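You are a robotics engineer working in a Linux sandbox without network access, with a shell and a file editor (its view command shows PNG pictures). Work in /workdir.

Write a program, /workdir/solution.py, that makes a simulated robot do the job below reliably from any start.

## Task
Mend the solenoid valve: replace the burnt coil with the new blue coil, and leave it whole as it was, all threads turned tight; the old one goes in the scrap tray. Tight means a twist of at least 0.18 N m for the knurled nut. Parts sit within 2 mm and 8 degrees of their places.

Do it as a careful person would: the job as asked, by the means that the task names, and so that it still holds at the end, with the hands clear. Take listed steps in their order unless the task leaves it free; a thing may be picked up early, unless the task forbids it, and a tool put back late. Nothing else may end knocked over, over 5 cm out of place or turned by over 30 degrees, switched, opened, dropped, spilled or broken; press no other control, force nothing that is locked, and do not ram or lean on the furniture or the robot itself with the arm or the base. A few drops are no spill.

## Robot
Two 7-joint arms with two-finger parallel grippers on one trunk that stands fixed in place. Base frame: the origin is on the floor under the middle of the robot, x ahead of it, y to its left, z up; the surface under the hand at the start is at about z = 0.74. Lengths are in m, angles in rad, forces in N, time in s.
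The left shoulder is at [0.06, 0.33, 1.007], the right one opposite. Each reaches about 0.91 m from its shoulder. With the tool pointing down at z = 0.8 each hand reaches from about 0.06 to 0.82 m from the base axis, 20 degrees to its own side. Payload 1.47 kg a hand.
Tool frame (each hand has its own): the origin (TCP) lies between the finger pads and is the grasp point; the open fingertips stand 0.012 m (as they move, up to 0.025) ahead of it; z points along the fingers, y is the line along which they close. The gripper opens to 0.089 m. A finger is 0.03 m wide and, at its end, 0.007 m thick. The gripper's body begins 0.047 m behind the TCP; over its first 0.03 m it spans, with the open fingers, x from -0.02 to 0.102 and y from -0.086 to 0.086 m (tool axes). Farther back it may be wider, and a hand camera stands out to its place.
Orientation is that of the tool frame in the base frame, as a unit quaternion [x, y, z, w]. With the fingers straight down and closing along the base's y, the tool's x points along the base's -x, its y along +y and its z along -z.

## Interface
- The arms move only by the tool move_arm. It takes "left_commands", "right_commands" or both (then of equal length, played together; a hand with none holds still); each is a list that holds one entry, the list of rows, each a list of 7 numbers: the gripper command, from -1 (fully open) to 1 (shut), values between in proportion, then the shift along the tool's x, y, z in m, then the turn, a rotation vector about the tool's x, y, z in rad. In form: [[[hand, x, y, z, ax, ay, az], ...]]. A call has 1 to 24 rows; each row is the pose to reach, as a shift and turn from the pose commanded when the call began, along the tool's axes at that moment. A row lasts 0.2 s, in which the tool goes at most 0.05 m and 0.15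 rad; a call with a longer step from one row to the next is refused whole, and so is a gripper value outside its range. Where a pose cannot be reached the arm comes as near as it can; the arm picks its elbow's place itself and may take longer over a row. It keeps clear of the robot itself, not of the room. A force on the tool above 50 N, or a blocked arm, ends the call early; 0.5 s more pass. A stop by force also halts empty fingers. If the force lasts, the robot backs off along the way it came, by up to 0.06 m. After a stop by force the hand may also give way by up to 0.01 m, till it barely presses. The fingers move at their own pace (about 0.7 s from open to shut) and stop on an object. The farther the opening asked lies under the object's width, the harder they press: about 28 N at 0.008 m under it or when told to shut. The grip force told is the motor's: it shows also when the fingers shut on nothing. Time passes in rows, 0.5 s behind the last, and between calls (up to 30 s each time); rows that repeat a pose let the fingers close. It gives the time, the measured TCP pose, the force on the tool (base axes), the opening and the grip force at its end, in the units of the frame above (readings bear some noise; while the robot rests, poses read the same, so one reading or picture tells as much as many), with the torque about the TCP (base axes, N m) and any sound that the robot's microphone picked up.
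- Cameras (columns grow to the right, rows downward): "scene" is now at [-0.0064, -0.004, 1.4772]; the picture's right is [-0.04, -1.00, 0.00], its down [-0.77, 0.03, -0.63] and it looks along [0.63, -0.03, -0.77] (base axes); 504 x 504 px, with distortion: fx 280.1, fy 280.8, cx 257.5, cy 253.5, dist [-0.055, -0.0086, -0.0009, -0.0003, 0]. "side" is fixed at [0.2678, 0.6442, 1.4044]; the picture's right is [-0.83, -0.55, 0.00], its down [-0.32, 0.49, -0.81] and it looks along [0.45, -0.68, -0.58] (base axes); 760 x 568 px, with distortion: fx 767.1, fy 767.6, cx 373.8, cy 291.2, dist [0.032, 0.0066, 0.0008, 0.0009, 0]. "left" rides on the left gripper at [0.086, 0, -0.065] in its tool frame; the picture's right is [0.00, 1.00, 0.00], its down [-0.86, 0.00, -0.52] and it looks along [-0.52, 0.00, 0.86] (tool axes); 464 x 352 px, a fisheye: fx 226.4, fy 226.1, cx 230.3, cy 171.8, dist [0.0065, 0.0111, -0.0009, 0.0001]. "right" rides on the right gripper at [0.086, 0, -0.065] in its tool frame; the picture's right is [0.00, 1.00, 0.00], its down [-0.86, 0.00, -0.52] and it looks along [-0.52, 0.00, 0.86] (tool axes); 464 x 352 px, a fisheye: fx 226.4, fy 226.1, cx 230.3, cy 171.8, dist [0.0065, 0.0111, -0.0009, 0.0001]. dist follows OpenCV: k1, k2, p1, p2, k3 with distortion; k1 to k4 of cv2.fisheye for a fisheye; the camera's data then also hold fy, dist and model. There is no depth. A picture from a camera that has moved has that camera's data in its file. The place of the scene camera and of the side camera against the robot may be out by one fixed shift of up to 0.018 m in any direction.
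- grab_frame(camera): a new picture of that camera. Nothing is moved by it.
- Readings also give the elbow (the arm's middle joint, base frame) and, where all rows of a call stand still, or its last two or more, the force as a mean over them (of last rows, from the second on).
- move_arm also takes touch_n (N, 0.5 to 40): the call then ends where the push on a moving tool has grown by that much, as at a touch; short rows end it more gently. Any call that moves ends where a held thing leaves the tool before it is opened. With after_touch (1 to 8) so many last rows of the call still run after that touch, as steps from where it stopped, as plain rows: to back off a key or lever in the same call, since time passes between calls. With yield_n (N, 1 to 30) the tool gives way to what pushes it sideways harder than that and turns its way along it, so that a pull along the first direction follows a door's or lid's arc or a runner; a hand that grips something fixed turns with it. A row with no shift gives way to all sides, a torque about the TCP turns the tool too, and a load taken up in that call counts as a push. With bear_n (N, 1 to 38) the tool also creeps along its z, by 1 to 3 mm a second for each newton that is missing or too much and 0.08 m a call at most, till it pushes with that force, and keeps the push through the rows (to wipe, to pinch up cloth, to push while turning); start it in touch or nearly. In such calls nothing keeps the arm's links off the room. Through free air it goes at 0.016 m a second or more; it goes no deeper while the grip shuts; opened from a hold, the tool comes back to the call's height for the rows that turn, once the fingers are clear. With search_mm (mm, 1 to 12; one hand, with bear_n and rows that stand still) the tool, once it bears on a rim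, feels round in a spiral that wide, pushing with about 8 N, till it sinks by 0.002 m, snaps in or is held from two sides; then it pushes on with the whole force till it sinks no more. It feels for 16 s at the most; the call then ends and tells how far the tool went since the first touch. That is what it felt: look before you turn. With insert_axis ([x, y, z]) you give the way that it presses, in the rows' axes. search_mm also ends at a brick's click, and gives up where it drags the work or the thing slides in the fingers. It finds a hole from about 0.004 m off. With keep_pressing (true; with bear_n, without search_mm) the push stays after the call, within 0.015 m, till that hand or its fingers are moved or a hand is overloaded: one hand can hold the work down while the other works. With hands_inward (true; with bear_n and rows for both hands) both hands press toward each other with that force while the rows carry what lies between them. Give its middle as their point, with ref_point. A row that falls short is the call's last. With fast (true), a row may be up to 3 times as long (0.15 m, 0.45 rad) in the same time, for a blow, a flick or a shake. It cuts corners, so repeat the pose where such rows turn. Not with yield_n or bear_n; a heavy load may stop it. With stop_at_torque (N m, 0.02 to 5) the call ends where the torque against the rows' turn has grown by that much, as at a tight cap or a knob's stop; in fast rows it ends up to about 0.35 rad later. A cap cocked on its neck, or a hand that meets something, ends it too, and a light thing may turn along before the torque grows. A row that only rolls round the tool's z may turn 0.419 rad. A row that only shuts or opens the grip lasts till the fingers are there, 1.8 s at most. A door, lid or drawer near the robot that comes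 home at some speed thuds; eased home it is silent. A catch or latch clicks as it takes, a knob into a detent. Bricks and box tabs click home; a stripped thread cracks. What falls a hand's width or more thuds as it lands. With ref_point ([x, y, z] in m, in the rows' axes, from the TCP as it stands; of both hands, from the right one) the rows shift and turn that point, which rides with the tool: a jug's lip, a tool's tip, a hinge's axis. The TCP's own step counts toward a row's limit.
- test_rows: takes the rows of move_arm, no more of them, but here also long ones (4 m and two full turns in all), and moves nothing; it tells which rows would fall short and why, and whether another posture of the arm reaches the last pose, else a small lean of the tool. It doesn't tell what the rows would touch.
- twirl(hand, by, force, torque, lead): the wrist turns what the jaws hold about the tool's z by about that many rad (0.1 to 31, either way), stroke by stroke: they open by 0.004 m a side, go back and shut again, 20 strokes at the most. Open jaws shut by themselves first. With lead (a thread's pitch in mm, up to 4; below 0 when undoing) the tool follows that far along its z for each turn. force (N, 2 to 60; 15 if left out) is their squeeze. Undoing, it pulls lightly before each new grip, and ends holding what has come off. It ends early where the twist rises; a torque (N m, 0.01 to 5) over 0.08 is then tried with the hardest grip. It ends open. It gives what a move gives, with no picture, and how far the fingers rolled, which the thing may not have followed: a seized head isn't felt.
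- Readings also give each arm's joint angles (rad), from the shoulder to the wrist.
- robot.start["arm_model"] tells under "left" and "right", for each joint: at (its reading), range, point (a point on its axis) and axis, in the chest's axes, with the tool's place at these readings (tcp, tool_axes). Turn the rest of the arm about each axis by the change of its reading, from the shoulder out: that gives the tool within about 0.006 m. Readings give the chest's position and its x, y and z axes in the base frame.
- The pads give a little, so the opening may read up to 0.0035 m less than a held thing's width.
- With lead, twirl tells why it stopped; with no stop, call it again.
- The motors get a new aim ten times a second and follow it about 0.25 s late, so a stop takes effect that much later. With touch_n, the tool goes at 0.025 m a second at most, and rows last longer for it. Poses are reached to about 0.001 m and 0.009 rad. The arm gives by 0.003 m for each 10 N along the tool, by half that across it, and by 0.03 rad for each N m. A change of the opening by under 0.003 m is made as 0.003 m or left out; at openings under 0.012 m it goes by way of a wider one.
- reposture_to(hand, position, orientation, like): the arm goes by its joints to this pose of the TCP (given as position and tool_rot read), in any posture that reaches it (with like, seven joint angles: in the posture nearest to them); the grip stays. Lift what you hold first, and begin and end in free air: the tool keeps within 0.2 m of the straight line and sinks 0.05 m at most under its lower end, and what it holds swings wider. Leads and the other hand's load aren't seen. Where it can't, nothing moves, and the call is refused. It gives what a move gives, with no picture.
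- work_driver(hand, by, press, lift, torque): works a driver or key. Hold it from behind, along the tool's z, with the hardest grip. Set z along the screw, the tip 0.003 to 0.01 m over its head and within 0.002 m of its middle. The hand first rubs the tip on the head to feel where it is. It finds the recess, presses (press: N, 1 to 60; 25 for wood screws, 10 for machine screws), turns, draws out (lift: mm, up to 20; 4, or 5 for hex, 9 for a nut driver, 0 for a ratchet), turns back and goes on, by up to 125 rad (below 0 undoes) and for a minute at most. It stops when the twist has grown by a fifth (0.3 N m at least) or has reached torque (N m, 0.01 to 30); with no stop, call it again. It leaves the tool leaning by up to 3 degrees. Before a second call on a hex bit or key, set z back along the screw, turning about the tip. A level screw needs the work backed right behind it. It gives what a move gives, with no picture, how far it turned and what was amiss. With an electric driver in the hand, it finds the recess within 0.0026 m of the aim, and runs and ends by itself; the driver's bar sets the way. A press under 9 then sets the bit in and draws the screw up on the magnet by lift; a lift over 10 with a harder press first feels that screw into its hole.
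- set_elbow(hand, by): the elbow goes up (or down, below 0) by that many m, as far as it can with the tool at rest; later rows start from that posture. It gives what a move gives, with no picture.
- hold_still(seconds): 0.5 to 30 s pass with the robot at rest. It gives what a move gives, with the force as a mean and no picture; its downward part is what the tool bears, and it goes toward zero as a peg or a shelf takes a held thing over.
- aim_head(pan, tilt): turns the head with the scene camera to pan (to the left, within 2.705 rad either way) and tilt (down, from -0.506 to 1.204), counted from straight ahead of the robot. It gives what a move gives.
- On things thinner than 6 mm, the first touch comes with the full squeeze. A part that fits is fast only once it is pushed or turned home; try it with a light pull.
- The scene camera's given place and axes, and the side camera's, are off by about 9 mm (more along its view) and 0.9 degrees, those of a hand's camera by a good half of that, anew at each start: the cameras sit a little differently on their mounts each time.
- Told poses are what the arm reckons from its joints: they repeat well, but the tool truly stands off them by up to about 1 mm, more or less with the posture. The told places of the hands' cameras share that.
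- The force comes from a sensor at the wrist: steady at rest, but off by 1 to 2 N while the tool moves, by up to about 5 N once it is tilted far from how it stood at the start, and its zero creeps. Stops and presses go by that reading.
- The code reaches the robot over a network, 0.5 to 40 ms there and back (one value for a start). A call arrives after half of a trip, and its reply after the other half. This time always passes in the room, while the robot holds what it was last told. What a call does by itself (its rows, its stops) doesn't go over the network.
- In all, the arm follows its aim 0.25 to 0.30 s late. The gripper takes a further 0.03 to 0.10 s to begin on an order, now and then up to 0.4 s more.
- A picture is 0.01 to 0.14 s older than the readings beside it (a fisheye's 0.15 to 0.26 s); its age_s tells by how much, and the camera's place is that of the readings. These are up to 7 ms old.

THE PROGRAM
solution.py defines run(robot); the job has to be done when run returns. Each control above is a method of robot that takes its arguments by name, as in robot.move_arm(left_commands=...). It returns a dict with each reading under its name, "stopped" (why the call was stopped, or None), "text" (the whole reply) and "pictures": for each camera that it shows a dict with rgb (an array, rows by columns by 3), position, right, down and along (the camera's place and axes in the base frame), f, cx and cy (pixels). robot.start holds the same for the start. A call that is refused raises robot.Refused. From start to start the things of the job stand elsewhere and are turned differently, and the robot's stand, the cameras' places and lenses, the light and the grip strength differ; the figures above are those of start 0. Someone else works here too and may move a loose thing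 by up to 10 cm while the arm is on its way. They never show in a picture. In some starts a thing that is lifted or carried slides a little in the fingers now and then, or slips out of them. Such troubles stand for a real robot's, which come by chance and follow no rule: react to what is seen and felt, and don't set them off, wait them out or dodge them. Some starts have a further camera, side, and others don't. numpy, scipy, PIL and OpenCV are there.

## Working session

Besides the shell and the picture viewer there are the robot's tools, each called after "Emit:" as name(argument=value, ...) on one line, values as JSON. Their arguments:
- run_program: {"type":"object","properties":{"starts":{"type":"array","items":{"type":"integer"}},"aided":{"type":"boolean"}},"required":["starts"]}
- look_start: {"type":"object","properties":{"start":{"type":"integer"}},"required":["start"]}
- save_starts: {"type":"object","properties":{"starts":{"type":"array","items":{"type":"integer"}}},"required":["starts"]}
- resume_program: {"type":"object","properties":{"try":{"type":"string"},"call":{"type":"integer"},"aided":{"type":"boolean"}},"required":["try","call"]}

Start 0 reads:
clock: 0.0
left_position: [0.4119, 0.2115, 1.0801]
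left_tool_rot: [-0.001, 1.0, 0.0, 0.001]
left_ft_force: [0.1, 0.0, 0.0]
left_ft_torque: [0.0, 0.01, 0.0]
left_grip_width: 0.0889
left_finger_force: 0.0
left_joint angles: [1.48, -0.634, -0.833, 2.053, -0.454, 1.55, -2.374]
left_elbow: [0.0849, 0.4779, 1.2639]
right_position: [0.4383, -0.1481, 1.0369]
right_tool_rot: [0.0, 1.0, 0.0, 0.0]
right_ft_force: [0.0, 0.0, 0.0]
right_ft_torque: [-0.01, 0.0, 0.0]
right_grip_width: 0.0889
right_finger_force: 0.0
right_joint angles: [1.475, -0.342, -0.89, 2.044, -0.272, 1.326, -2.461]
right_elbow: [0.094, -0.401, 1.294]
chest position: [0.0, -0.0002, 1.007]
chest axes: [[1.0, 0.0004, 0.0], [-0.0004, 1.0, 0.0], [0.0, 0.0, 1.0]]
head pan, tilt: [-0.042, 0.887]
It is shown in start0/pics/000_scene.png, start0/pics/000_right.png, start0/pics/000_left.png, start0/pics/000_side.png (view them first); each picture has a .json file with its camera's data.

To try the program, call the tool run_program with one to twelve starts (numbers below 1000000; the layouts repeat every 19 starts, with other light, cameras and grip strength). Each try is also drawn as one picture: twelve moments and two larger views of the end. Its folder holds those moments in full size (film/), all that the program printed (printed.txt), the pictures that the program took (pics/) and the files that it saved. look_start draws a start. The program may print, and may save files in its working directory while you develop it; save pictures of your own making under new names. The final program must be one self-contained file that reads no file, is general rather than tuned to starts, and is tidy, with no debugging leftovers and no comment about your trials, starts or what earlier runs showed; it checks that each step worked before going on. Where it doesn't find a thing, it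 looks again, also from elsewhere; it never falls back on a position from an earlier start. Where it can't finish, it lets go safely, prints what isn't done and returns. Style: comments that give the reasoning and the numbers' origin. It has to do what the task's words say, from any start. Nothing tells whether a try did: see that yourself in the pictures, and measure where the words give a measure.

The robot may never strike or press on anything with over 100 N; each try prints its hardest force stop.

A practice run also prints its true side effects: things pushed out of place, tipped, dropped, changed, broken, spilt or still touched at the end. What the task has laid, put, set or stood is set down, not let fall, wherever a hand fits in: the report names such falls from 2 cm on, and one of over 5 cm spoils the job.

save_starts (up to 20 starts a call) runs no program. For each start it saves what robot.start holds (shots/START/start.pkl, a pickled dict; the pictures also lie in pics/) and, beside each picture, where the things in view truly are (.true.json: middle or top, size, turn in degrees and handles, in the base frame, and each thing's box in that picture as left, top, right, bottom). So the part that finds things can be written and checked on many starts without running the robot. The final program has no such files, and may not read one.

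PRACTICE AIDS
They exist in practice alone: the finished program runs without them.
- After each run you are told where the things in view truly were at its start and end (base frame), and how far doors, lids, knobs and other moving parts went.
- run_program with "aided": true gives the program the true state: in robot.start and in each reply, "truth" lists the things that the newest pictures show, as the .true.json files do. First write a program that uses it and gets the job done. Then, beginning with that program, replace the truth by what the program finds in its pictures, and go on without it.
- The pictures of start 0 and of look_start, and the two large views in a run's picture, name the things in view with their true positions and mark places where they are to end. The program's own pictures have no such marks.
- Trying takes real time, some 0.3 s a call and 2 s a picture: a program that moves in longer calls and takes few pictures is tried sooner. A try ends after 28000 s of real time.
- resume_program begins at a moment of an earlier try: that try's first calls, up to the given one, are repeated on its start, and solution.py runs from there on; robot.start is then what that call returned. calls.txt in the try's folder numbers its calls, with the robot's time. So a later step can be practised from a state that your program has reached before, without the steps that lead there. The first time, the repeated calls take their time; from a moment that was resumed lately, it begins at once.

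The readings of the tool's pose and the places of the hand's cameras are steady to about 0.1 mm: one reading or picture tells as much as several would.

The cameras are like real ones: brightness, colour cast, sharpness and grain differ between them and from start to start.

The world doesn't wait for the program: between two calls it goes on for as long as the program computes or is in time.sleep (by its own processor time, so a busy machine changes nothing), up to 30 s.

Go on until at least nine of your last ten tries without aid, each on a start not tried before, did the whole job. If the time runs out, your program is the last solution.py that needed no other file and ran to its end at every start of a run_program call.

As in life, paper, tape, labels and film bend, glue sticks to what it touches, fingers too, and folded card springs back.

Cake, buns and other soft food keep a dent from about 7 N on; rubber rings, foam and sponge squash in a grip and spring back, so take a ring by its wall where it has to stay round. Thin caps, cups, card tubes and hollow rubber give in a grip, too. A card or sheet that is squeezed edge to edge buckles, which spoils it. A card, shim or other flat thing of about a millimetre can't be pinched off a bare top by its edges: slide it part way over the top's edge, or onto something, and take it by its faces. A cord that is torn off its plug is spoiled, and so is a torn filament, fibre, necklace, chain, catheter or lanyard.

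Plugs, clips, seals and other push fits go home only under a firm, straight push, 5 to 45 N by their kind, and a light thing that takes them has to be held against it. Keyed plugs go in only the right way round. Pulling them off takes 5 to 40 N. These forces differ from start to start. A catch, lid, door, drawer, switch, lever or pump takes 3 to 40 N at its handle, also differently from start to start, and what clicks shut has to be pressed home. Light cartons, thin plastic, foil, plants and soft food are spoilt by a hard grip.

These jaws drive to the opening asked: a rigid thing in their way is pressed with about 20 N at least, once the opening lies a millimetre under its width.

```bash
cd /workdir; ls -laR . | head -50; for f in start0/pics/*.json; do echo $f; cat $f; echo; done; nproc; free -g; python3 -c "import cv2, scipy, numpy; print(cv2.__version__, scipy.__version__, numpy.__version__)"
```

```text
.:
total 16
drwxr-xr-x  4 agent agent 4096 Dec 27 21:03 .
drwxr-xr-x 22 root  root  4096 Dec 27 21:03 ..
drwxr-xr-x  2 agent agent 4096 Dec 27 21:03 pics
drwxr-xr-x  3 agent agent 4096 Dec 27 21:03 start0

./pics:
total 8
drwxr-xr-x 2 agent agent 4096 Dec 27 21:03 .
drwxr-xr-x 4 agent agent 4096 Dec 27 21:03 ..

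./start0:
total 12
drwxr-xr-x 3 agent agent 4096 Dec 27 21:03 .
drwxr-xr-x 4 agent agent 4096 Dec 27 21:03 ..
drwxr-xr-x 2 agent agent 4096 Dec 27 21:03 pics

./start0/pics:
total 1488
drwxr-xr-x 2 agent agent   4096 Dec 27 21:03 .
drwxr-xr-x 3 agent agent   4096 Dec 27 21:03 ..
-rw-r--r-- 1 agent agent    272 Jan  1  1970 000_left.json
-rw-r--r-- 1 agent agent 235894 Jan  1  1970 000_left.png
-rw-r--r-- 1 agent agent    272 Jan  1  1970 000_right.json
-rw-r--r-- 1 agent agent 255767 Jan  1  1970 000_right.png
-rw-r--r-- 1 agent agent    280 Jan  1  1970 000_scene.json
-rw-r--r-- 1 agent agent 368418 Jan  1  1970 000_scene.png
-rw-r--r-- 1 agent agent    273 Jan  1  1970 000_side.json
-rw-r--r-- 1 agent agent 634363 Jan  1  1970 000_side.png
start0/pics/000_left.json
{"position": [0.3261, 0.2118, 1.1441], "right": [-0.0021, 1.0, -0.0003], "down": [0.8551, 0.0019, 0.5184], "along": [0.5184, 0.0009, -0.8551], "f": 226.4, "cx": 230.3, "cy": 171.8, "fy": 226.1, "dist": [0.0065, 0.0111, -0.0009, 0.0001], "model": "fisheye", "age_s": 0.214}
start0/pics/000_right.json
{"position": [0.3521, -0.1488, 1.1015], "right": [-0.0006, 1.0, 0.0007], "down": [0.8558, 0.0002, 0.5172], "along": [0.5172, 0.0009, -0.8558], "f": 226.4, "cx": 230.3, "cy": 171.8, "fy": 226.1, "dist": [0.0065, 0.0111, -0.0009, 0.0001], "model": "fisheye", "age_s": 0.221}
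start0/pics/000_scene.json
{"position": [-0.0064, -0.004, 1.4772], "right": [-0.0415, -0.9991, 0.0], "down": [-0.7741, 0.0321, -0.6323], "along": [0.6318, -0.0262, -0.7747], "f": 280.1, "cx": 257.5, "cy": 253.5, "fy": 280.8, "dist": [-0.055, -0.0086, -0.0009, -0.0003, 0], "model": "radial", "age_s": 0.034}
start0/pics/000_side.json
{"position": [0.2678, 0.6442, 1.4044], "right": [-0.835, -0.5503, 0.0], "down": [-0.3197, 0.4851, -0.8139], "along": [0.4479, -0.6796, -0.581], "f": 767.1, "cx": 373.8, "cy": 291.2, "fy": 767.6, "dist": [0.032, 0.0066, 0.0008, 0.0009, 0], "model": "radial", "age_s": 0.103}
2
               total        used        free      shared  buff/cache   available
Mem:               3           0           3           0           0           3
Swap:              0           0           0
4.12.0 1.16.1 2.3.5
```

View /workdir/start0/pics/000_scene.png

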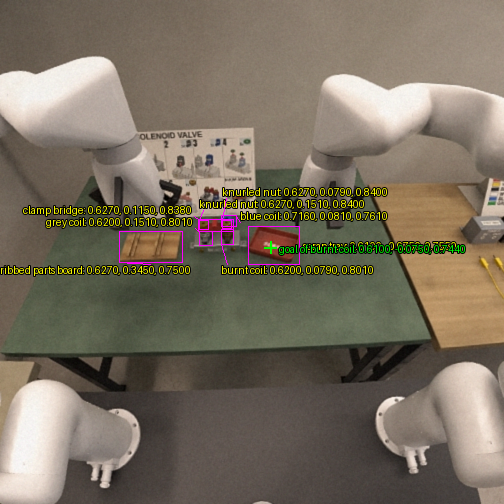

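View /workdir/start0/pics/000_right.png

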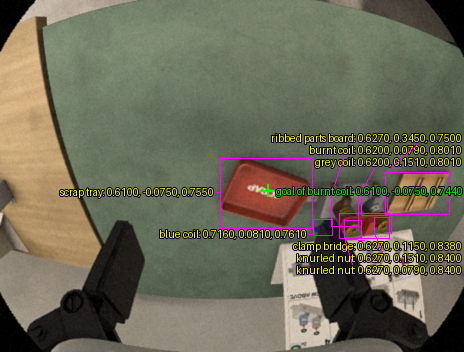

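View /workdir/start0/pics/000_left.png

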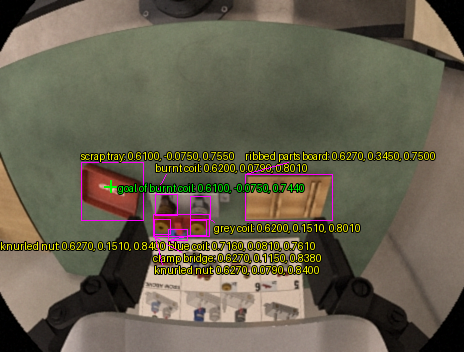

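View /workdir/start0/pics/000_side.png

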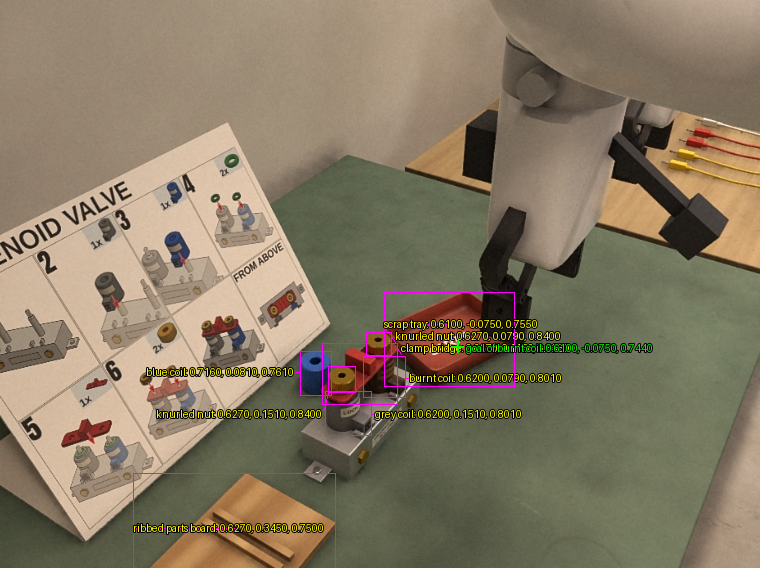

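Emit:
save_starts(starts=[0,1,2,3,4,5,6,7,8,9,10,11,12,13,14,15,16,17,18])

```text
shots/0: start.pkl, pics/000_scene.true.json, pics/000_right.true.json, pics/000_left.true.json, pics/000_side.true.json
shots/1: start.pkl, pics/000_scene.true.json, pics/000_right.true.json, pics/000_left.true.json, pics/000_side.true.json
shots/2: start.pkl, pics/000_scene.true.json, pics/000_right.true.json, pics/000_left.true.json, pics/000_side.true.json
shots/3: start.pkl, pics/000_scene.true.json, pics/000_right.true.json, pics/000_left.true.json, pics/000_side.true.json
shots/4: start.pkl, pics/000_scene.true.json, pics/000_right.true.json, pics/000_left.true.json, pics/000_side.true.json
shots/5: start.pkl, pics/000_scene.true.json, pics/000_right.true.json, pics/000_left.true.json, pics/000_side.true.json
shots/6: start.pkl, pics/000_scene.true.json, pics/000_right.true.json, pics/000_left.true.json, pics/000_side.true.json
shots/7: start.pkl, pics/000_scene.true.json, pics/000_right.true.json, pics/000_left.true.json, pics/000_side.true.json
shots/8: start.pkl, pics/000_scene.true.json, pics/000_right.true.json, pics/000_left.true.json, pics/000_side.true.json
shots/9: start.pkl, pics/000_scene.true.json, pics/000_right.true.json, pics/000_left.true.json, pics/000_side.true.json
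shots/10: start.pkl, pics/000_scene.true.json, pics/000_right.true.json, pics/000_left.true.json, pics/000_side.true.json
shots/11: start.pkl, pics/000_scene.true.json, pics/000_right.true.json, pics/000_left.true.json, pics/000_side.true.json
shots/12: start.pkl, pics/000_scene.true.json, pics/000_right.true.json, pics/000_left.true.json, pics/000_side.true.json
shots/13: start.pkl, pics/000_scene.true.json, pics/000_right.true.json, pics/000_left.true.json, pics/000_side.true.json
shots/14: start.pkl, pics/000_scene.true.json, pics/000_right.true.json, pics/000_left.true.json, pics/000_side.true.json
shots/15: start.pkl, pics/000_scene.true.json, pics/000_right.true.json, pics/000_left.true.json, pics/000_side.true.json
shots/16: start.pkl, pics/000_scene.true.json, pics/000_right.true.json, pics/000_left.true.json, pics/000_side.true.json
shots/17: start.pkl, pics/000_scene.true.json, pics/000_right.true.json, pics/000_left.true.json, pics/000_side.true.json
shots/18: start.pkl, pics/000_scene.true.json, pics/000_right.true.json, pics/000_left.true.json, pics/000_side.true.json
```

```bash
cd /workdir; ls shots/0 shots/0/pics; cat shots/0/pics/000_scene.true.json; echo; python3 -c "
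import pickle
d=pickle.load(open('shots/0/start.pkl','rb'))
for k,v in d.items():
    if k=='pictures':
        for c,p in v.items(): print(c,{a:(b if a!='rgb' else b.shape) for a,b in p.items()})
    else: print(k,repr(v))
"
```

```text
shots/0:
pics
start.pkl

shots/0/pics:
000_left.json
000_left.png
000_left.true.json
000_right.json
000_right.png
000_right.true.json
000_scene.json
000_scene.png
000_scene.true.json
000_side.json
000_side.png
000_side.true.json
{"time_s": 0.0, "things": [{"name": "grey coil", "centre": [0.62, 0.151, 0.801], "size": [0.039, 0.052, 0.042], "yaw": -90.0, "tilt": 0, "foot_top_z": [0.78, 0.822], "box": [199, 231, 212, 245]}, {"name": "blue coil", "centre": [0.716, 0.081, 0.761], "size": [0.039, 0.052, 0.042], "yaw": 28.0, "tilt": 0, "foot_top_z": [0.74, 0.782], "box": [221, 215, 236, 226]}, {"name": "clamp bridge", "centre": [0.627, 0.115, 0.838], "size": [0.112, 0.034, 0.023], "yaw": -90.0, "tilt": 0, "foot_top_z": [0.827, 0.85], "box": [198, 219, 233, 231]}, {"name": "knurled nut", "centre": [0.627, 0.151, 0.84], "size": [0.028, 0.028, 0.016], "yaw": -90.0, "tilt": 0, "foot_top_z": [0.832, 0.848], "box": [199, 220, 208, 229]}, {"name": "knurled nut", "centre": [0.627, 0.079, 0.84], "size": [0.028, 0.028, 0.016], "yaw": -90.0, "tilt": 0, "foot_top_z": [0.832, 0.848], "box": [222, 220, 231, 228]}, {"name": "burnt coil", "centre": [0.62, 0.079, 0.801], "size": [0.039, 0.052, 0.042], "yaw": -90.0, "tilt": 0, "foot_top_z": [0.78, 0.822], "box": [221, 229, 233, 244]}, {"name": "scrap tray inside", "top": [0.61, -0.075, 0.744], "size": [0.136, 0.096], "yaw": -111.0}, {"name": "scrap tray", "centre": [0.61, -0.075, 0.755], "size": [0.15, 0.11, 0.03], "yaw": -111.0, "tilt": 0, "foot_top_z": [0.74, 0.77], "box": [248, 226, 299, 264]}, {"name": "ribbed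 parts board", "centre": [0.627, 0.345, 0.75], "size": [0.19, 0.12, 0.02], "yaw": -90.0, "tilt": 0, "foot_top_z": [0.74, 0.76], "box": [119, 231, 182, 262]}]}
stopped None
text 'clock: 0.0\nleft_position: [0.4119, 0.2115, 1.0801]\nleft_tool_rot: [-0.001, 1.0, 0.0, 0.001]\nleft_ft_force: [0.1, 0.0, 0.0]\nleft_ft_torque: [0.0, 0.01, 0.0]\nleft_grip_width: 0.0889\nleft_finger_force: 0.0\nleft_joint angles: [1.48, -0.634, -0.833, 2.053, -0.454, 1.55, -2.374]\nleft_elbow: [0.0849, 0.4779, 1.2639]\nright_position: [0.4383, -0.1481, 1.0369]\nright_tool_rot: [0.0, 1.0, 0.0, 0.0]\nright_ft_force: [0.0, 0.0, 0.0]\nright_ft_torque: [-0.01, 0.0, 0.0]\nright_grip_width: 0.0889\nright_finger_force: 0.0\nright_joint angles: [1.475, -0.342, -0.89, 2.044, -0.272, 1.326, -2.461]\nright_elbow: [0.094, -0.401, 1.294]\nchest position: [0.0, -0.0002, 1.007]\nchest axes: [[1.0, 0.0004, 0.0], [-0.0004, 1.0, 0.0], [0.0, 0.0, 1.0]]\nhead pan, tilt: [-0.042, 0.887]'
clock 0.0
left_position [0.4119, 0.2115, 1.0801]
left_tool_rot [-0.001, 1.0, 0.0, 0.001]
left_ft_force [0.1, 0.0, 0.0]
left_ft_torque [0.0, 0.01, 0.0]
left_grip_width 0.0889
left_finger_force 0.0
left_joint angles [1.48, -0.634, -0.833, 2.053, -0.454, 1.55, -2.374]
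left_elbow [0.0849, 0.4779, 1.2639]
right_position [0.4383, -0.1481, 1.0369]
right_tool_rot [0.0, 1.0, 0.0, 0.0]
right_ft_force [0.0, 0.0, 0.0]
right_ft_torque [-0.01, 0.0, 0.0]
right_grip_width 0.0889
right_finger_force 0.0
right_joint angles [1.475, -0.342, -0.89, 2.044, -0.272, 1.326, -2.461]
right_elbow [0.094, -0.401, 1.294]
chest position [0.0, -0.0002, 1.007]
chest axes [[1.0, 0.0004, 0.0], [-0.0004, 1.0, 0.0], [0.0, 0.0, 1.0]]
head pan, tilt [-0.042, 0.887]
scene {'position': array([-0.0064, -0.004 ,  1.4772]), 'right': array([-0.0415, -0.9991,  0.    ]), 'down': array([-0.7741,  0.0321, -0.6323]), 'along': array([ 0.6318, -0.0262, -0.7747]), 'f': 280.1, 'cx': 257.5, 'cy': 253.5, 'fy': 280.8, 'dist': array([-0.055 , -0.0086, -0.0009, -0.0003,  0.    ]), 'model': 'radial', 'age_s': 0.034, 'rgb': (504, 504, 3)}
right {'position': array([ 0.3521, -0.1488,  1.1015]), 'right': array([-6.e-04,  1.e+00,  7.e-04]), 'down': array([8.558e-01, 2.000e-04, 5.172e-01]), 'along': array([ 0.5172,  0.0009, -0.8558]), 'f': 226.4, 'cx': 230.3, 'cy': 171.8, 'fy': 226.1, 'dist': array([ 0.0065,  0.0111, -0.0009,  0.0001]), 'model': 'fisheye', 'age_s': 0.221, 'rgb': (352, 464, 3)}
left {'position': array([0.3261, 0.2118, 1.1441]), 'right': array([-2.1e-03,  1.0e+00, -3.0e-04]), 'down': array([0.8551, 0.0019, 0.5184]), 'along': array([ 0.5184,  0.0009, -0.8551]), 'f': 226.4, 'cx': 230.3, 'cy': 171.8, 'fy': 226.1, 'dist': array([ 0.0065,  0.0111, -0.0009,  0.0001]), 'model': 'fisheye', 'age_s': 0.214, 'rgb': (352, 464, 3)}
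side {'position': array([0.2678, 0.6442, 1.4044]), 'right': array([-0.835 , -0.5503,  0.    ]), 'down': array([-0.3197,  0.4851, -0.8139]), 'along': array([ 0.4479, -0.6796, -0.581 ]), 'f': 767.1, 'cx': 373.8, 'cy': 291.2, 'fy': 767.6, 'dist': array([0.032 , 0.0066, 0.0008, 0.0009, 0.    ]), 'model': 'radial', 'age_s': 0.103, 'rgb': (568, 760, 3)}
arm_model {'left': {'at': [1.48004, -0.63408, -0.83182, 2.05321, -0.45344, 1.54933, -2.37417], 'range': [[-3.05433, 3.05433], [-2.02458, 2.05949], [-3.05433, 3.05433], [-0.05236, 3.15905], [-3.05433, 3.05433], [-1.65806, 3.10669], [-3.05433, 3.05433]], 'point': [[0.06, 0.33, 0.0], [0.06, 0.33, 0.0], [0.0443, 0.5029, 0.236], [0.0855, 0.478, 0.257], [0.3568, 0.2641, 0.3197], [0.3568, 0.2641, 0.3197], [0.4117, 0.2113, 0.2228]], 'axis': [[0.0, 0.0, -1.0], [0.9959, 0.0906, 0.0], [0.0537, -0.59, -0.8056], [0.6168, 0.654, -0.4379], [-0.7205, 0.6931, 0.0203], [0.6933, 0.7207, 0.0001], [-0.0009, 0.0007, 1.0]], 'slides': [False, False, False, False, False, False, False], 'tcp': [0.4118, 0.2112, 0.073], 'tool_axes': [[-1.0, -0.0013, -0.0009], [-0.0013, 1.0, -0.0007], [0.0009, -0.0007, -1.0]]}, 'right': {'at': [1.47428, -0.34226, -0.88959, 2.04448, -0.27157, 1.32715, -2.46022], 'range': [[-3.05433, 3.05433], [-2.02458, 2.05949], [-3.05433, 3.05433], [-0.05236, 3.15905], [-3.05433, 3.05433], [-1.65806, 3.10669], [-3.05433, 3.05433]], 'point': [[0.06, -0.33, 0.0], [0.06, -0.33, 0.0], [0.0505, -0.4279, 0.276], [0.0941, -0.4008, 0.2871], [0.3794, -0.1963, 0.2768], [0.3794, -0.1963, 0.2768], [0.4384, -0.1484, 0.1798]], 'axis': [[0.0, 0.0, 1.0], [-0.9953, 0.0964, 0.0], [-0.0323, -0.3341, 0.942], [-0.5563, 0.789, 0.2607], [0.7537, 0.6112, -0.2416], [-0.6298, 0.7768, 0.0004], [-0.0005, 0.0001, -1.0]], 'slides': [False, False, False, False, False,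 False, False], 'tcp': [0.4383, -0.1484, 0.03], 'tool_axes': [[-1.0, 0.0001, 0.0005], [0.0001, 1.0, 0.0001], [-0.0005, 0.0001, -1.0]]}}
```

```bash
cd /workdir; python3 -c "
import pickle,json,glob
for s in range(19):
    d=pickle.load(open(f'shots/{s}/start.pkl','rb'))
    print('---',s,list(d['pictures']),d['left_position'],d['right_position'],d['head pan, tilt'],d['chest position'])
    seen={}
    for c in d['pictures']:
        for t in json.load(open(f'shots/{s}/pics/000_{c}.true.json'))['things']:
            k=(t['name'],tuple(t.get('centre',t.get('top'))))
            seen.setdefault(k,[t,[]])[1].append(c[0:2])
    for k,(t,cs) in sorted(seen.items()):
        print('   ',k[0],k[1],t['size'],t['yaw'],t.get('foot_top_z'),cs)
"
```

```text
--- 0 ['scene', 'right', 'left', 'side'] [0.4119, 0.2115, 1.0801] [0.4383, -0.1481, 1.0369] [-0.042, 0.887] [0.0, -0.0002, 1.007]
    blue coil (0.716, 0.081, 0.761) [0.039, 0.052, 0.042] 28.0 [0.74, 0.782] ['sc', 'ri', 'le', 'si']
    burnt coil (0.62, 0.079, 0.801) [0.039, 0.052, 0.042] -90.0 [0.78, 0.822] ['sc', 'ri', 'le', 'si']
    clamp bridge (0.627, 0.115, 0.838) [0.112, 0.034, 0.023] -90.0 [0.827, 0.85] ['sc', 'ri', 'le', 'si']
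    grey coil (0.62, 0.151, 0.801) [0.039, 0.052, 0.042] -90.0 [0.78, 0.822] ['sc', 'ri', 'le', 'si']
    knurled nut (0.627, 0.079, 0.84) [0.028, 0.028, 0.016] -90.0 [0.832, 0.848] ['sc', 'ri', 'le', 'si']
    knurled nut (0.627, 0.151, 0.84) [0.028, 0.028, 0.016] -90.0 [0.832, 0.848] ['sc', 'ri', 'le', 'si']
    ribbed parts board (0.627, 0.345, 0.75) [0.19, 0.12, 0.02] -90.0 [0.74, 0.76] ['sc', 'ri', 'le', 'si']
    scrap tray (0.61, -0.075, 0.755) [0.15, 0.11, 0.03] -111.0 [0.74, 0.77] ['sc', 'ri', 'le', 'si']
    scrap tray inside (0.61, -0.075, 0.744) [0.136, 0.096] -111.0 None ['sc', 'ri', 'le', 'si']
--- 1 ['scene', 'right', 'left', 'side'] [0.3609, 0.2896, 1.1132] [0.5097, -0.0714, 1.125] [0.047, 0.866] [0.0, 0.0002, 1.0069]
    blue coil (0.687, 0.003, 0.761) [0.039, 0.052, 0.042] -109.0 [0.74, 0.782] ['sc', 'ri', 'le', 'si']
    burnt coil (0.62, 0.129, 0.801) [0.039, 0.052, 0.042] -90.0 [0.78, 0.822] ['sc', 'ri', 'le', 'si']
    clamp bridge (0.627, 0.165, 0.838) [0.112, 0.034, 0.023] -90.0 [0.827, 0.85] ['sc', 'ri', 'le', 'si']
    grey coil (0.62, 0.201, 0.801) [0.039, 0.052, 0.042] -90.0 [0.78, 0.822] ['sc', 'ri', 'le', 'si']
    knurled nut (0.627, 0.129, 0.84) [0.028, 0.028, 0.016] -90.0 [0.832, 0.848] ['sc', 'ri', 'le', 'si']
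    knurled nut (0.627, 0.201, 0.84) [0.028, 0.028, 0.016] -90.0 [0.832, 0.848] ['sc', 'ri', 'le', 'si']
    scrap tray (0.561, -0.16, 0.755) [0.15, 0.11, 0.03] -83.0 [0.74, 0.77] ['sc', 'ri', 'le', 'si']
    scrap tray inside (0.561, -0.16, 0.744) [0.136, 0.096] -83.0 None ['sc', 'ri', 'le', 'si']
--- 2 ['scene', 'right', 'left', 'side'] [0.4313, 0.1686, 1.0325] [0.4071, -0.2192, 1.1001] [-0.08, 0.843] [-0.0, 0.0001, 1.0072]
    blue coil (0.701, -0.168, 0.761) [0.039, 0.052, 0.042] 50.0 [0.74, 0.782] ['sc', 'ri', 'le', 'si']
    burnt coil (0.67, -0.021, 0.801) [0.039, 0.052, 0.042] -90.0 [0.78, 0.822] ['sc', 'ri', 'le', 'si']
    clamp bridge (0.677, 0.015, 0.838) [0.112, 0.034, 0.023] -90.0 [0.827, 0.85] ['sc', 'ri', 'le', 'si']
    grey coil (0.67, 0.051, 0.801) [0.039, 0.052, 0.042] -90.0 [0.78, 0.822] ['sc', 'ri', 'le', 'si']
    knurled nut (0.677, -0.021, 0.84) [0.028, 0.028, 0.016] -90.0 [0.832, 0.848] ['sc', 'ri', 'le', 'si']
    knurled nut (0.677, 0.051, 0.84) [0.028, 0.028, 0.016] -90.0 [0.832, 0.848] ['sc', 'ri', 'le', 'si']
    ribbed parts board (0.677, 0.245, 0.75) [0.19, 0.12, 0.02] -90.0 [0.74, 0.76] ['sc', 'ri', 'le', 'si']
    scrap tray (0.568, -0.242, 0.755) [0.15, 0.11, 0.03] -89.0 [0.74, 0.77] ['sc', 'ri', 'le', 'si']
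    scrap tray inside (0.568, -0.242, 0.744) [0.136, 0.096] -89.0 None ['sc', 'ri', 'le', 'si']
--- 3 ['scene', 'right', 'left', 'side'] [0.4317, 0.2446, 1.1064] [0.3664, -0.1386, 1.0917] [-0.119, 0.925] [-0.0001, -0.0, 1.007]
    blue coil (0.447, 0.031, 0.761) [0.039, 0.052, 0.042] 175.0 [0.74, 0.782] ['sc', 'ri', 'le', 'si']
    burnt coil (0.57, 0.029, 0.801) [0.039, 0.052, 0.042] -90.0 [0.78, 0.822] ['sc', 'ri', 'le', 'si']
    clamp bridge (0.577, 0.065, 0.838) [0.112, 0.034, 0.023] -90.0 [0.827, 0.85] ['sc', 'ri', 'le', 'si']
    grey coil (0.57, 0.101, 0.801) [0.039, 0.052, 0.042] -90.0 [0.78, 0.822] ['sc', 'ri', 'le', 'si']
    knurled nut (0.577, 0.029, 0.84) [0.028, 0.028, 0.016] -90.0 [0.832, 0.848] ['sc', 'ri', 'le', 'si']
    knurled nut (0.577, 0.101, 0.84) [0.028, 0.028, 0.016] -90.0 [0.832, 0.848] ['sc', 'ri', 'le', 'si']
    ribbed parts board (0.577, 0.295, 0.75) [0.19, 0.12, 0.02] -90.0 [0.74, 0.76] ['sc', 'ri', 'le', 'si']
    scrap tray (0.581, -0.215, 0.755) [0.15, 0.11, 0.03] -97.0 [0.74, 0.77] ['sc', 'ri', 'le', 'si']
    scrap tray inside (0.581, -0.215, 0.744) [0.136, 0.096] -97.0 None ['sc', 'ri', 'le', 'si']
--- 4 ['scene', 'right', 'left', 'side'] [0.3869, 0.2547, 1.1164] [0.5077, -0.0796, 1.0707] [0.009, 0.883] [-0.0001, -0.0001, 1.0071]
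    blue coil (0.728, 0.176, 0.761) [0.039, 0.052, 0.042] 154.0 [0.74, 0.782] ['sc', 'ri', 'le', 'si']
    burnt coil (0.62, 0.129, 0.801) [0.039, 0.052, 0.042] -90.0 [0.78, 0.822] ['sc', 'ri', 'le', 'si']
    clamp bridge (0.627, 0.165, 0.838) [0.112, 0.034, 0.023] -90.0 [0.827, 0.85] ['sc', 'ri', 'le', 'si']
    grey coil (0.62, 0.201, 0.801) [0.039, 0.052, 0.042] -90.0 [0.78, 0.822] ['sc', 'ri', 'le', 'si']
    knurled nut (0.627, 0.129, 0.84) [0.028, 0.028, 0.016] -90.0 [0.832, 0.848] ['sc', 'ri', 'le', 'si']
    knurled nut (0.627, 0.201, 0.84) [0.028, 0.028, 0.016] -90.0 [0.832, 0.848] ['sc', 'ri', 'le', 'si']
    scrap tray (0.547, -0.047, 0.755) [0.15, 0.11, 0.03] -64.0 [0.74, 0.77] ['sc', 'ri', 'le', 'si']
    scrap tray inside (0.547, -0.047, 0.744) [0.136, 0.096] -64.0 None ['sc', 'ri', 'le', 'si']
--- 5 ['scene', 'right', 'left', 'side'] [0.3889, 0.2513, 1.0823] [0.3838, -0.0772, 1.0858] [0.173, 0.901] [-0.0002, 0.0, 1.0069]
    blue coil (0.595, -0.008, 0.761) [0.039, 0.052, 0.042] -45.0 [0.74, 0.782] ['sc', 'ri', 'le', 'si']
    burnt coil (0.62, 0.129, 0.801) [0.039, 0.052, 0.042] -90.0 [0.78, 0.822] ['sc', 'ri', 'le', 'si']
    clamp bridge (0.627, 0.165, 0.838) [0.112, 0.034, 0.023] -90.0 [0.827, 0.85] ['sc', 'ri', 'le', 'si']
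    grey coil (0.62, 0.201, 0.801) [0.039, 0.052, 0.042] -90.0 [0.78, 0.822] ['sc', 'ri', 'le', 'si']
    knurled nut (0.627, 0.129, 0.84) [0.028, 0.028, 0.016] -90.0 [0.832, 0.848] ['sc', 'ri', 'le', 'si']
    knurled nut (0.627, 0.201, 0.84) [0.028, 0.028, 0.016] -90.0 [0.832, 0.848] ['sc', 'ri', 'le', 'si']
    ribbed parts board (0.627, 0.395, 0.75) [0.19, 0.12, 0.02] -90.0 [0.74, 0.76] ['sc', 'ri', 'le', 'si']
    scrap tray (0.429, -0.004, 0.755) [0.15, 0.11, 0.03] 30.0 [0.74, 0.77] ['sc', 'ri', 'le', 'si']
    scrap tray inside (0.429, -0.004, 0.744) [0.136, 0.096] 30.0 None ['sc', 'ri', 'le', 'si']
--- 6 ['scene', 'right', 'left', 'side'] [0.3804, 0.2639, 1.1224] [0.3849, -0.0713, 1.1136] [0.038, 0.824] [-0.0, -0.0, 1.0071]
    blue coil (0.765, 0.158, 0.761) [0.039, 0.052, 0.042] 64.0 [0.74, 0.782] ['sc', 'ri', 'le', 'si']
    burnt coil (0.67, 0.179, 0.801) [0.039, 0.052, 0.042] -90.0 [0.78, 0.822] ['sc', 'ri', 'le', 'si']
    clamp bridge (0.677, 0.215, 0.838) [0.112, 0.034, 0.023] -90.0 [0.827, 0.85] ['sc', 'ri', 'le', 'si']
    grey coil (0.67, 0.251, 0.801) [0.039, 0.052, 0.042] -90.0 [0.78, 0.822] ['sc', 'ri', 'le', 'si']
    knurled nut (0.677, 0.179, 0.84) [0.028, 0.028, 0.016] -90.0 [0.832, 0.848] ['sc', 'ri', 'le', 'si']
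    knurled nut (0.677, 0.251, 0.84) [0.028, 0.028, 0.016] -90.0 [0.832, 0.848] ['sc', 'ri', 'le', 'si']
    scrap tray (0.619, -0.003, 0.755) [0.15, 0.11, 0.03] -88.0 [0.74, 0.77] ['sc', 'ri', 'le', 'si']
    scrap tray inside (0.619, -0.003, 0.744) [0.136, 0.096] -88.0 None ['sc', 'ri', 'le', 'si']
--- 7 ['scene', 'right', 'left', 'side'] [0.3648, 0.285, 1.1347] [0.4467, -0.1216, 1.0591] [-0.051, 0.862] [-0.0, -0.0001, 1.007]
    blue coil (0.492, 0.072, 0.761) [0.039, 0.052, 0.042] 110.0 [0.74, 0.782] ['sc', 'ri', 'le', 'si']
    burnt coil (0.57, 0.129, 0.801) [0.039, 0.052, 0.042] -90.0 [0.78, 0.822] ['sc', 'ri', 'le', 'si']
    clamp bridge (0.577, 0.165, 0.838) [0.112, 0.034, 0.023] -90.0 [0.827, 0.85] ['sc', 'ri', 'le', 'si']
    grey coil (0.57, 0.201, 0.801) [0.039, 0.052, 0.042] -90.0 [0.78, 0.822] ['sc', 'ri', 'le', 'si']
    knurled nut (0.577, 0.129, 0.84) [0.028, 0.028, 0.016] -90.0 [0.832, 0.848] ['sc', 'ri', 'le', 'si']
    knurled nut (0.577, 0.201, 0.84) [0.028, 0.028, 0.016] -90.0 [0.832, 0.848] ['sc', 'ri', 'le', 'si']
    scrap tray (0.527, -0.166, 0.755) [0.15, 0.11, 0.03] -86.0 [0.74, 0.77] ['sc', 'ri', 'le', 'si']
    scrap tray inside (0.527, -0.166, 0.744) [0.136, 0.096] -86.0 None ['sc', 'ri', 'le', 'si']
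--- 8 ['scene', 'right', 'left', 'side'] [0.3528, 0.1709, 1.1281] [0.417, -0.2012, 1.0666] [-0.11, 0.885] [-0.0001, -0.0001, 1.0069]
    blue coil (0.47, -0.091, 0.761) [0.039, 0.052, 0.042] -86.0 [0.74, 0.782] ['sc', 'ri', 'le', 'si']
    burnt coil (0.62, 0.029, 0.801) [0.039, 0.052, 0.042] -90.0 [0.78, 0.822] ['sc', 'ri', 'le', 'si']
    clamp bridge (0.627, 0.065, 0.838) [0.112, 0.034, 0.023] -90.0 [0.827, 0.85] ['sc', 'ri', 'le', 'si']
    grey coil (0.62, 0.101, 0.801) [0.039, 0.052, 0.042] -90.0 [0.78, 0.822] ['sc', 'ri', 'le', 'si']
    knurled nut (0.627, 0.029, 0.84) [0.028, 0.028, 0.016] -90.0 [0.832, 0.848] ['sc', 'ri', 'le', 'si']
    knurled nut (0.627, 0.101, 0.84) [0.028, 0.028, 0.016] -90.0 [0.832, 0.848] ['sc', 'ri', 'le', 'si']
    scrap tray (0.638, -0.23, 0.755) [0.15, 0.11, 0.03] -67.0 [0.74, 0.77] ['sc', 'ri', 'le', 'si']
    scrap tray inside (0.638, -0.23, 0.744) [0.136, 0.096] -67.0 None ['sc', 'ri', 'le', 'si']
--- 9 ['scene', 'right', 'left', 'side'] [0.4031, 0.3136, 1.126] [0.4536, -0.0892, 1.0418] [-0.014, 0.867] [0.0, -0.0001, 1.0069]
    blue coil (0.504, 0.099, 0.761) [0.039, 0.052, 0.042] -88.0 [0.74, 0.782] ['sc', 'ri', 'le', 'si']
    burnt coil (0.62, 0.129, 0.801) [0.039, 0.052, 0.042] -90.0 [0.78, 0.822] ['sc', 'ri', 'le', 'si']
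    clamp bridge (0.627, 0.165, 0.838) [0.112, 0.034, 0.023] -90.0 [0.827, 0.85] ['sc', 'ri', 'le', 'si']
    grey coil (0.62, 0.201, 0.801) [0.039, 0.052, 0.042] -90.0 [0.78, 0.822] ['sc', 'ri', 'le', 'si']
    knurled nut (0.627, 0.129, 0.84) [0.028, 0.028, 0.016] -90.0 [0.832, 0.848] ['sc', 'ri', 'le', 'si']
    knurled nut (0.627, 0.201, 0.84) [0.028, 0.028, 0.016] -90.0 [0.832, 0.848] ['sc', 'ri', 'le', 'si']
    ribbed parts board (0.627, 0.395, 0.75) [0.19, 0.12, 0.02] -90.0 [0.74, 0.76] ['sc', 'ri', 'le', 'si']
    scrap tray (0.627, -0.179, 0.755) [0.15, 0.11, 0.03] -83.0 [0.74, 0.77] ['sc', 'ri', 'le', 'si']
    scrap tray inside (0.627, -0.179, 0.744) [0.136, 0.096] -83.0 None ['sc', 'ri', 'le', 'si']
--- 10 ['scene', 'right', 'left', 'side'] [0.3324, 0.2069, 1.1274] [0.3827, -0.0819, 1.1255] [-0.124, 0.843] [-0.0002, 0.0, 1.0071]
    blue coil (0.643, 0.084, 0.761) [0.039, 0.052, 0.042] -20.0 [0.74, 0.782] ['sc', 'ri', 'le', 'si']
    burnt coil (0.57, 0.079, 0.801) [0.039, 0.052, 0.042] -90.0 [0.78, 0.822] ['sc', 'ri', 'le', 'si']
    clamp bridge (0.577, 0.115, 0.838) [0.112, 0.034, 0.023] -90.0 [0.827, 0.85] ['sc', 'ri', 'le', 'si']
    grey coil (0.57, 0.151, 0.801) [0.039, 0.052, 0.042] -90.0 [0.78, 0.822] ['sc', 'ri', 'le', 'si']
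    knurled nut (0.577, 0.079, 0.84) [0.028, 0.028, 0.016] -90.0 [0.832, 0.848] ['sc', 'ri', 'le', 'si']
    knurled nut (0.577, 0.151, 0.84) [0.028, 0.028, 0.016] -90.0 [0.832, 0.848] ['sc', 'ri', 'le', 'si']
    scrap tray (0.606, -0.18, 0.755) [0.15, 0.11, 0.03] 144.0 [0.74, 0.77] ['sc', 'ri', 'le', 'si']
    scrap tray inside (0.606, -0.18, 0.744) [0.136, 0.096] 144.0 None ['sc', 'ri', 'le', 'si']
--- 11 ['scene', 'right', 'left', 'side'] [0.3315, 0.2078, 1.135] [0.4435, -0.1331, 1.0523] [0.01, 0.888] [-0.0, 0.0, 1.0071]
    blue coil (0.523, 0.003, 0.761) [0.039, 0.052, 0.042] 133.0 [0.74, 0.782] ['sc', 'ri', 'le', 'si']
    burnt coil (0.67, 0.079, 0.801) [0.039, 0.052, 0.042] -90.0 [0.78, 0.822] ['sc', 'ri', 'le', 'si']
    clamp bridge (0.677, 0.115, 0.838) [0.112, 0.034, 0.023] -90.0 [0.827, 0.85] ['sc', 'ri', 'le', 'si']
    grey coil (0.67, 0.151, 0.801) [0.039, 0.052, 0.042] -90.0 [0.78, 0.822] ['sc', 'ri', 'le', 'si']
    knurled nut (0.677, 0.079, 0.84) [0.028, 0.028, 0.016] -90.0 [0.832, 0.848] ['sc', 'ri', 'le', 'si']
    knurled nut (0.677, 0.151, 0.84) [0.028, 0.028, 0.016] -90.0 [0.832, 0.848] ['sc', 'ri', 'le', 'si']
    scrap tray (0.572, -0.163, 0.755) [0.15, 0.11, 0.03] -55.0 [0.74, 0.77] ['sc', 'ri', 'le', 'si']
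    scrap tray inside (0.572, -0.163, 0.744) [0.136, 0.096] -55.0 None ['sc', 'ri', 'le', 'si']
--- 12 ['scene', 'right', 'left', 'side'] [0.3778, 0.2671, 1.0638] [0.4577, -0.0694, 1.1333] [0.049, 0.935] [-0.0001, -0.0001, 1.0071]
    blue coil (0.668, 0.145, 0.761) [0.039, 0.052, 0.042] -76.0 [0.74, 0.782] ['sc', 'ri', 'le', 'si']
    burnt coil (0.57, 0.129, 0.801) [0.039, 0.052, 0.042] -90.0 [0.78, 0.822] ['sc', 'ri', 'le', 'si']
    clamp bridge (0.577, 0.165, 0.838) [0.112, 0.034, 0.023] -90.0 [0.827, 0.85] ['sc', 'ri', 'le', 'si']
    grey coil (0.57, 0.201, 0.801) [0.039, 0.052, 0.042] -90.0 [0.78, 0.822] ['sc', 'ri', 'le', 'si']
    knurled nut (0.577, 0.129, 0.84) [0.028, 0.028, 0.016] -90.0 [0.832, 0.848] ['sc', 'ri', 'le', 'si']
    knurled nut (0.577, 0.201, 0.84) [0.028, 0.028, 0.016] -90.0 [0.832, 0.848] ['sc', 'ri', 'le', 'si']
    ribbed parts board (0.577, 0.395, 0.75) [0.19, 0.12, 0.02] -90.0 [0.74, 0.76] ['sc', 'ri', 'le', 'si']
    scrap tray (0.46, -0.022, 0.755) [0.15, 0.11, 0.03] -56.0 [0.74, 0.77] ['sc', 'ri', 'le', 'si']
    scrap tray inside (0.46, -0.022, 0.744) [0.136, 0.096] -56.0 None ['sc', 'ri', 'le', 'si']
--- 13 ['scene', 'right', 'left', 'side'] [0.365, 0.2855, 1.101] [0.3898, -0.039, 1.0945] [0.162, 0.859] [-0.0002, 0.0001, 1.0072]
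    blue coil (0.689, 0.129, 0.761) [0.039, 0.052, 0.042] 160.0 [0.74, 0.782] ['sc', 'ri', 'le', 'si']
    burnt coil (0.62, 0.179, 0.801) [0.039, 0.052, 0.042] -90.0 [0.78, 0.822] ['sc', 'ri', 'le', 'si']
    clamp bridge (0.627, 0.215, 0.838) [0.112, 0.034, 0.023] -90.0 [0.827, 0.85] ['sc', 'ri', 'le', 'si']
    grey coil (0.62, 0.251, 0.801) [0.039, 0.052, 0.042] -90.0 [0.78, 0.822] ['sc', 'ri', 'le', 'si']
    knurled nut (0.627, 0.179, 0.84) [0.028, 0.028, 0.016] -90.0 [0.832, 0.848] ['sc', 'ri', 'le', 'si']
    knurled nut (0.627, 0.251, 0.84) [0.028, 0.028, 0.016] -90.0 [0.832, 0.848] ['sc', 'ri', 'le', 'si']
    scrap tray (0.584, -0.07, 0.755) [0.15, 0.11, 0.03] -52.0 [0.74, 0.77] ['sc', 'ri', 'le', 'si']
    scrap tray inside (0.584, -0.07, 0.744) [0.136, 0.096] -52.0 None ['sc', 'ri', 'le', 'si']
--- 14 ['scene', 'right', 'left', 'side'] [0.3899, 0.2489, 1.1037] [0.4379, -0.1501, 1.0561] [0.019, 0.675] [-0.0, 0.0, 1.0071]
    blue coil (0.698, -0.036, 0.761) [0.039, 0.052, 0.042] 155.0 [0.74, 0.782] ['sc', 'ri', 'le', 'si']
    burnt coil (0.57, 0.079, 0.801) [0.039, 0.052, 0.042] -90.0 [0.78, 0.822] ['sc', 'ri', 'le', 'si']
    clamp bridge (0.577, 0.115, 0.838) [0.112, 0.034, 0.023] -90.0 [0.827, 0.85] ['sc', 'ri', 'le', 'si']
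    grey coil (0.57, 0.151, 0.801) [0.039, 0.052, 0.042] -90.0 [0.78, 0.822] ['sc', 'ri', 'le', 'si']
    knurled nut (0.577, 0.079, 0.84) [0.028, 0.028, 0.016] -90.0 [0.832, 0.848] ['sc', 'ri', 'le', 'si']
    knurled nut (0.577, 0.151, 0.84) [0.028, 0.028, 0.016] -90.0 [0.832, 0.848] ['sc', 'ri', 'le', 'si']
    ribbed parts board (0.577, 0.345, 0.75) [0.19, 0.12, 0.02] -90.0 [0.74, 0.76] ['sc', 'ri', 'le', 'si']
    scrap tray (0.618, -0.178, 0.755) [0.15, 0.11, 0.03] -88.0 [0.74, 0.77] ['sc', 'ri', 'le', 'si']
    scrap tray inside (0.618, -0.178, 0.744) [0.136, 0.096] -88.0 None ['sc', 'ri', 'le', 'si']
--- 15 ['scene', 'right', 'left', 'side'] [0.4092, 0.3498, 1.0309] [0.3799, -0.0954, 1.0927] [0.024, 0.953] [-0.0001, 0.0001, 1.0071]
    blue coil (0.614, 0.002, 0.761) [0.039, 0.052, 0.042] -108.0 [0.74, 0.782] ['sc', 'ri', 'le', 'si']
    burnt coil (0.57, 0.129, 0.801) [0.039, 0.052, 0.042] -90.0 [0.78, 0.822] ['sc', 'ri', 'le', 'si']
    clamp bridge (0.577, 0.165, 0.838) [0.112, 0.034, 0.023] -90.0 [0.827, 0.85] ['sc', 'ri', 'le', 'si']
    grey coil (0.57, 0.201, 0.801) [0.039, 0.052, 0.042] -90.0 [0.78, 0.822] ['sc', 'ri', 'le', 'si']
    knurled nut (0.577, 0.129, 0.84) [0.028, 0.028, 0.016] -90.0 [0.832, 0.848] ['sc', 'ri', 'le', 'si']
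    knurled nut (0.577, 0.201, 0.84) [0.028, 0.028, 0.016] -90.0 [0.832, 0.848] ['sc', 'ri', 'le', 'si']
    ribbed parts board (0.577, 0.395, 0.75) [0.19, 0.12, 0.02] -90.0 [0.74, 0.76] ['sc', 'ri', 'le', 'si']
    scrap tray (0.433, 0.013, 0.755) [0.15, 0.11, 0.03] 71.0 [0.74, 0.77] ['sc', 'ri', 'le', 'si']
    scrap tray inside (0.433, 0.013, 0.744) [0.136, 0.096] 71.0 None ['sc', 'ri', 'le', 'si']
--- 16 ['scene', 'right', 'left', 'side'] [0.4109, 0.3413, 1.0665] [0.4624, -0.0228, 1.0896] [0.204, 0.915] [-0.0001, 0.0001, 1.007]
    blue coil (0.665, 0.058, 0.761) [0.039, 0.052, 0.042] 102.0 [0.74, 0.782] ['sc', 'ri', 'le', 'si']
    burnt coil (0.67, 0.179, 0.801) [0.039, 0.052, 0.042] -90.0 [0.78, 0.822] ['sc', 'ri', 'le', 'si']
    clamp bridge (0.677, 0.215, 0.838) [0.112, 0.034, 0.023] -90.0 [0.827, 0.85] ['sc', 'ri', 'le', 'si']
    grey coil (0.67, 0.251, 0.801) [0.039, 0.052, 0.042] -90.0 [0.78, 0.822] ['sc', 'ri', 'le', 'si']
    knurled nut (0.677, 0.179, 0.84) [0.028, 0.028, 0.016] -90.0 [0.832, 0.848] ['sc', 'ri', 'le', 'si']
    knurled nut (0.677, 0.251, 0.84) [0.028, 0.028, 0.016] -90.0 [0.832, 0.848] ['sc', 'ri', 'le', 'si']
    ribbed parts board (0.677, 0.445, 0.75) [0.19, 0.12, 0.02] -90.0 [0.74, 0.76] ['sc', 'ri', 'le', 'si']
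    scrap tray (0.617, -0.091, 0.755) [0.15, 0.11, 0.03] -101.0 [0.74, 0.77] ['sc', 'ri', 'le', 'si']
    scrap tray inside (0.617, -0.091, 0.744) [0.136, 0.096] -101.0 None ['sc', 'ri', 'le', 'si']
--- 17 ['scene', 'right', 'left', 'side'] [0.3388, 0.1963, 1.1358] [0.3863, -0.0639, 1.125] [-0.115, 0.834] [-0.0001, -0.0, 1.0069]
    blue coil (0.639, 0.017, 0.761) [0.039, 0.052, 0.042] -108.0 [0.74, 0.782] ['sc', 'ri', 'le', 'si']
    burnt coil (0.57, 0.079, 0.801) [0.039, 0.052, 0.042] -90.0 [0.78, 0.822] ['sc', 'ri', 'le', 'si']
    clamp bridge (0.577, 0.115, 0.838) [0.112, 0.034, 0.023] -90.0 [0.827, 0.85] ['sc', 'ri', 'le', 'si']
    grey coil (0.57, 0.151, 0.801) [0.039, 0.052, 0.042] -90.0 [0.78, 0.822] ['sc', 'ri', 'le', 'si']
    knurled nut (0.577, 0.079, 0.84) [0.028, 0.028, 0.016] -90.0 [0.832, 0.848] ['sc', 'ri', 'le', 'si']
    knurled nut (0.577, 0.151, 0.84) [0.028, 0.028, 0.016] -90.0 [0.832, 0.848] ['sc', 'ri', 'le', 'si']
    scrap tray (0.468, -0.074, 0.755) [0.15, 0.11, 0.03] -119.0 [0.74, 0.77] ['sc', 'ri', 'le', 'si']
    scrap tray inside (0.468, -0.074, 0.744) [0.136, 0.096] -119.0 None ['sc', 'ri', 'le', 'si']
--- 18 ['scene', 'right', 'left', 'side'] [0.3318, 0.2075, 1.1219] [0.4279, -0.1779, 1.0686] [-0.035, 0.803] [-0.0001, 0.0, 1.0069]
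    blue coil (0.713, 0.046, 0.761) [0.039, 0.052, 0.042] -30.0 [0.74, 0.782] ['sc', 'ri', 'le', 'si']
    burnt coil (0.62, 0.029, 0.801) [0.039, 0.052, 0.042] -90.0 [0.78, 0.822] ['sc', 'ri', 'le', 'si']
    clamp bridge (0.627, 0.065, 0.838) [0.112, 0.034, 0.023] -90.0 [0.827, 0.85] ['sc', 'ri', 'le', 'si']
    grey coil (0.62, 0.101, 0.801) [0.039, 0.052, 0.042] -90.0 [0.78, 0.822] ['sc', 'ri', 'le', 'si']
    knurled nut (0.627, 0.029, 0.84) [0.028, 0.028, 0.016] -90.0 [0.832, 0.848] ['sc', 'ri', 'le', 'si']
    knurled nut (0.627, 0.101, 0.84) [0.028, 0.028, 0.016] -90.0 [0.832, 0.848] ['sc', 'ri', 'le', 'si']
    scrap tray (0.475, -0.105, 0.755) [0.15, 0.11, 0.03] -57.0 [0.74, 0.77] ['sc', 'ri', 'le', 'si']
    scrap tray inside (0.475, -0.105, 0.744) [0.136, 0.096] -57.0 None ['sc', 'ri', 'le', 'si']
```

```bash
cd /workdir; python3 -c "
from PIL import Image
im=Image.open('shots/0/pics/000_side.png')
im.crop((0,120,340,550)).resize((1020,1290),Image.LANCZOS).save('pics/a.png')
im.crop((280,310,440,490)).resize((960,1080),Image.LANCZOS).save('pics/b.png')
"
```

```text
(no output)
```

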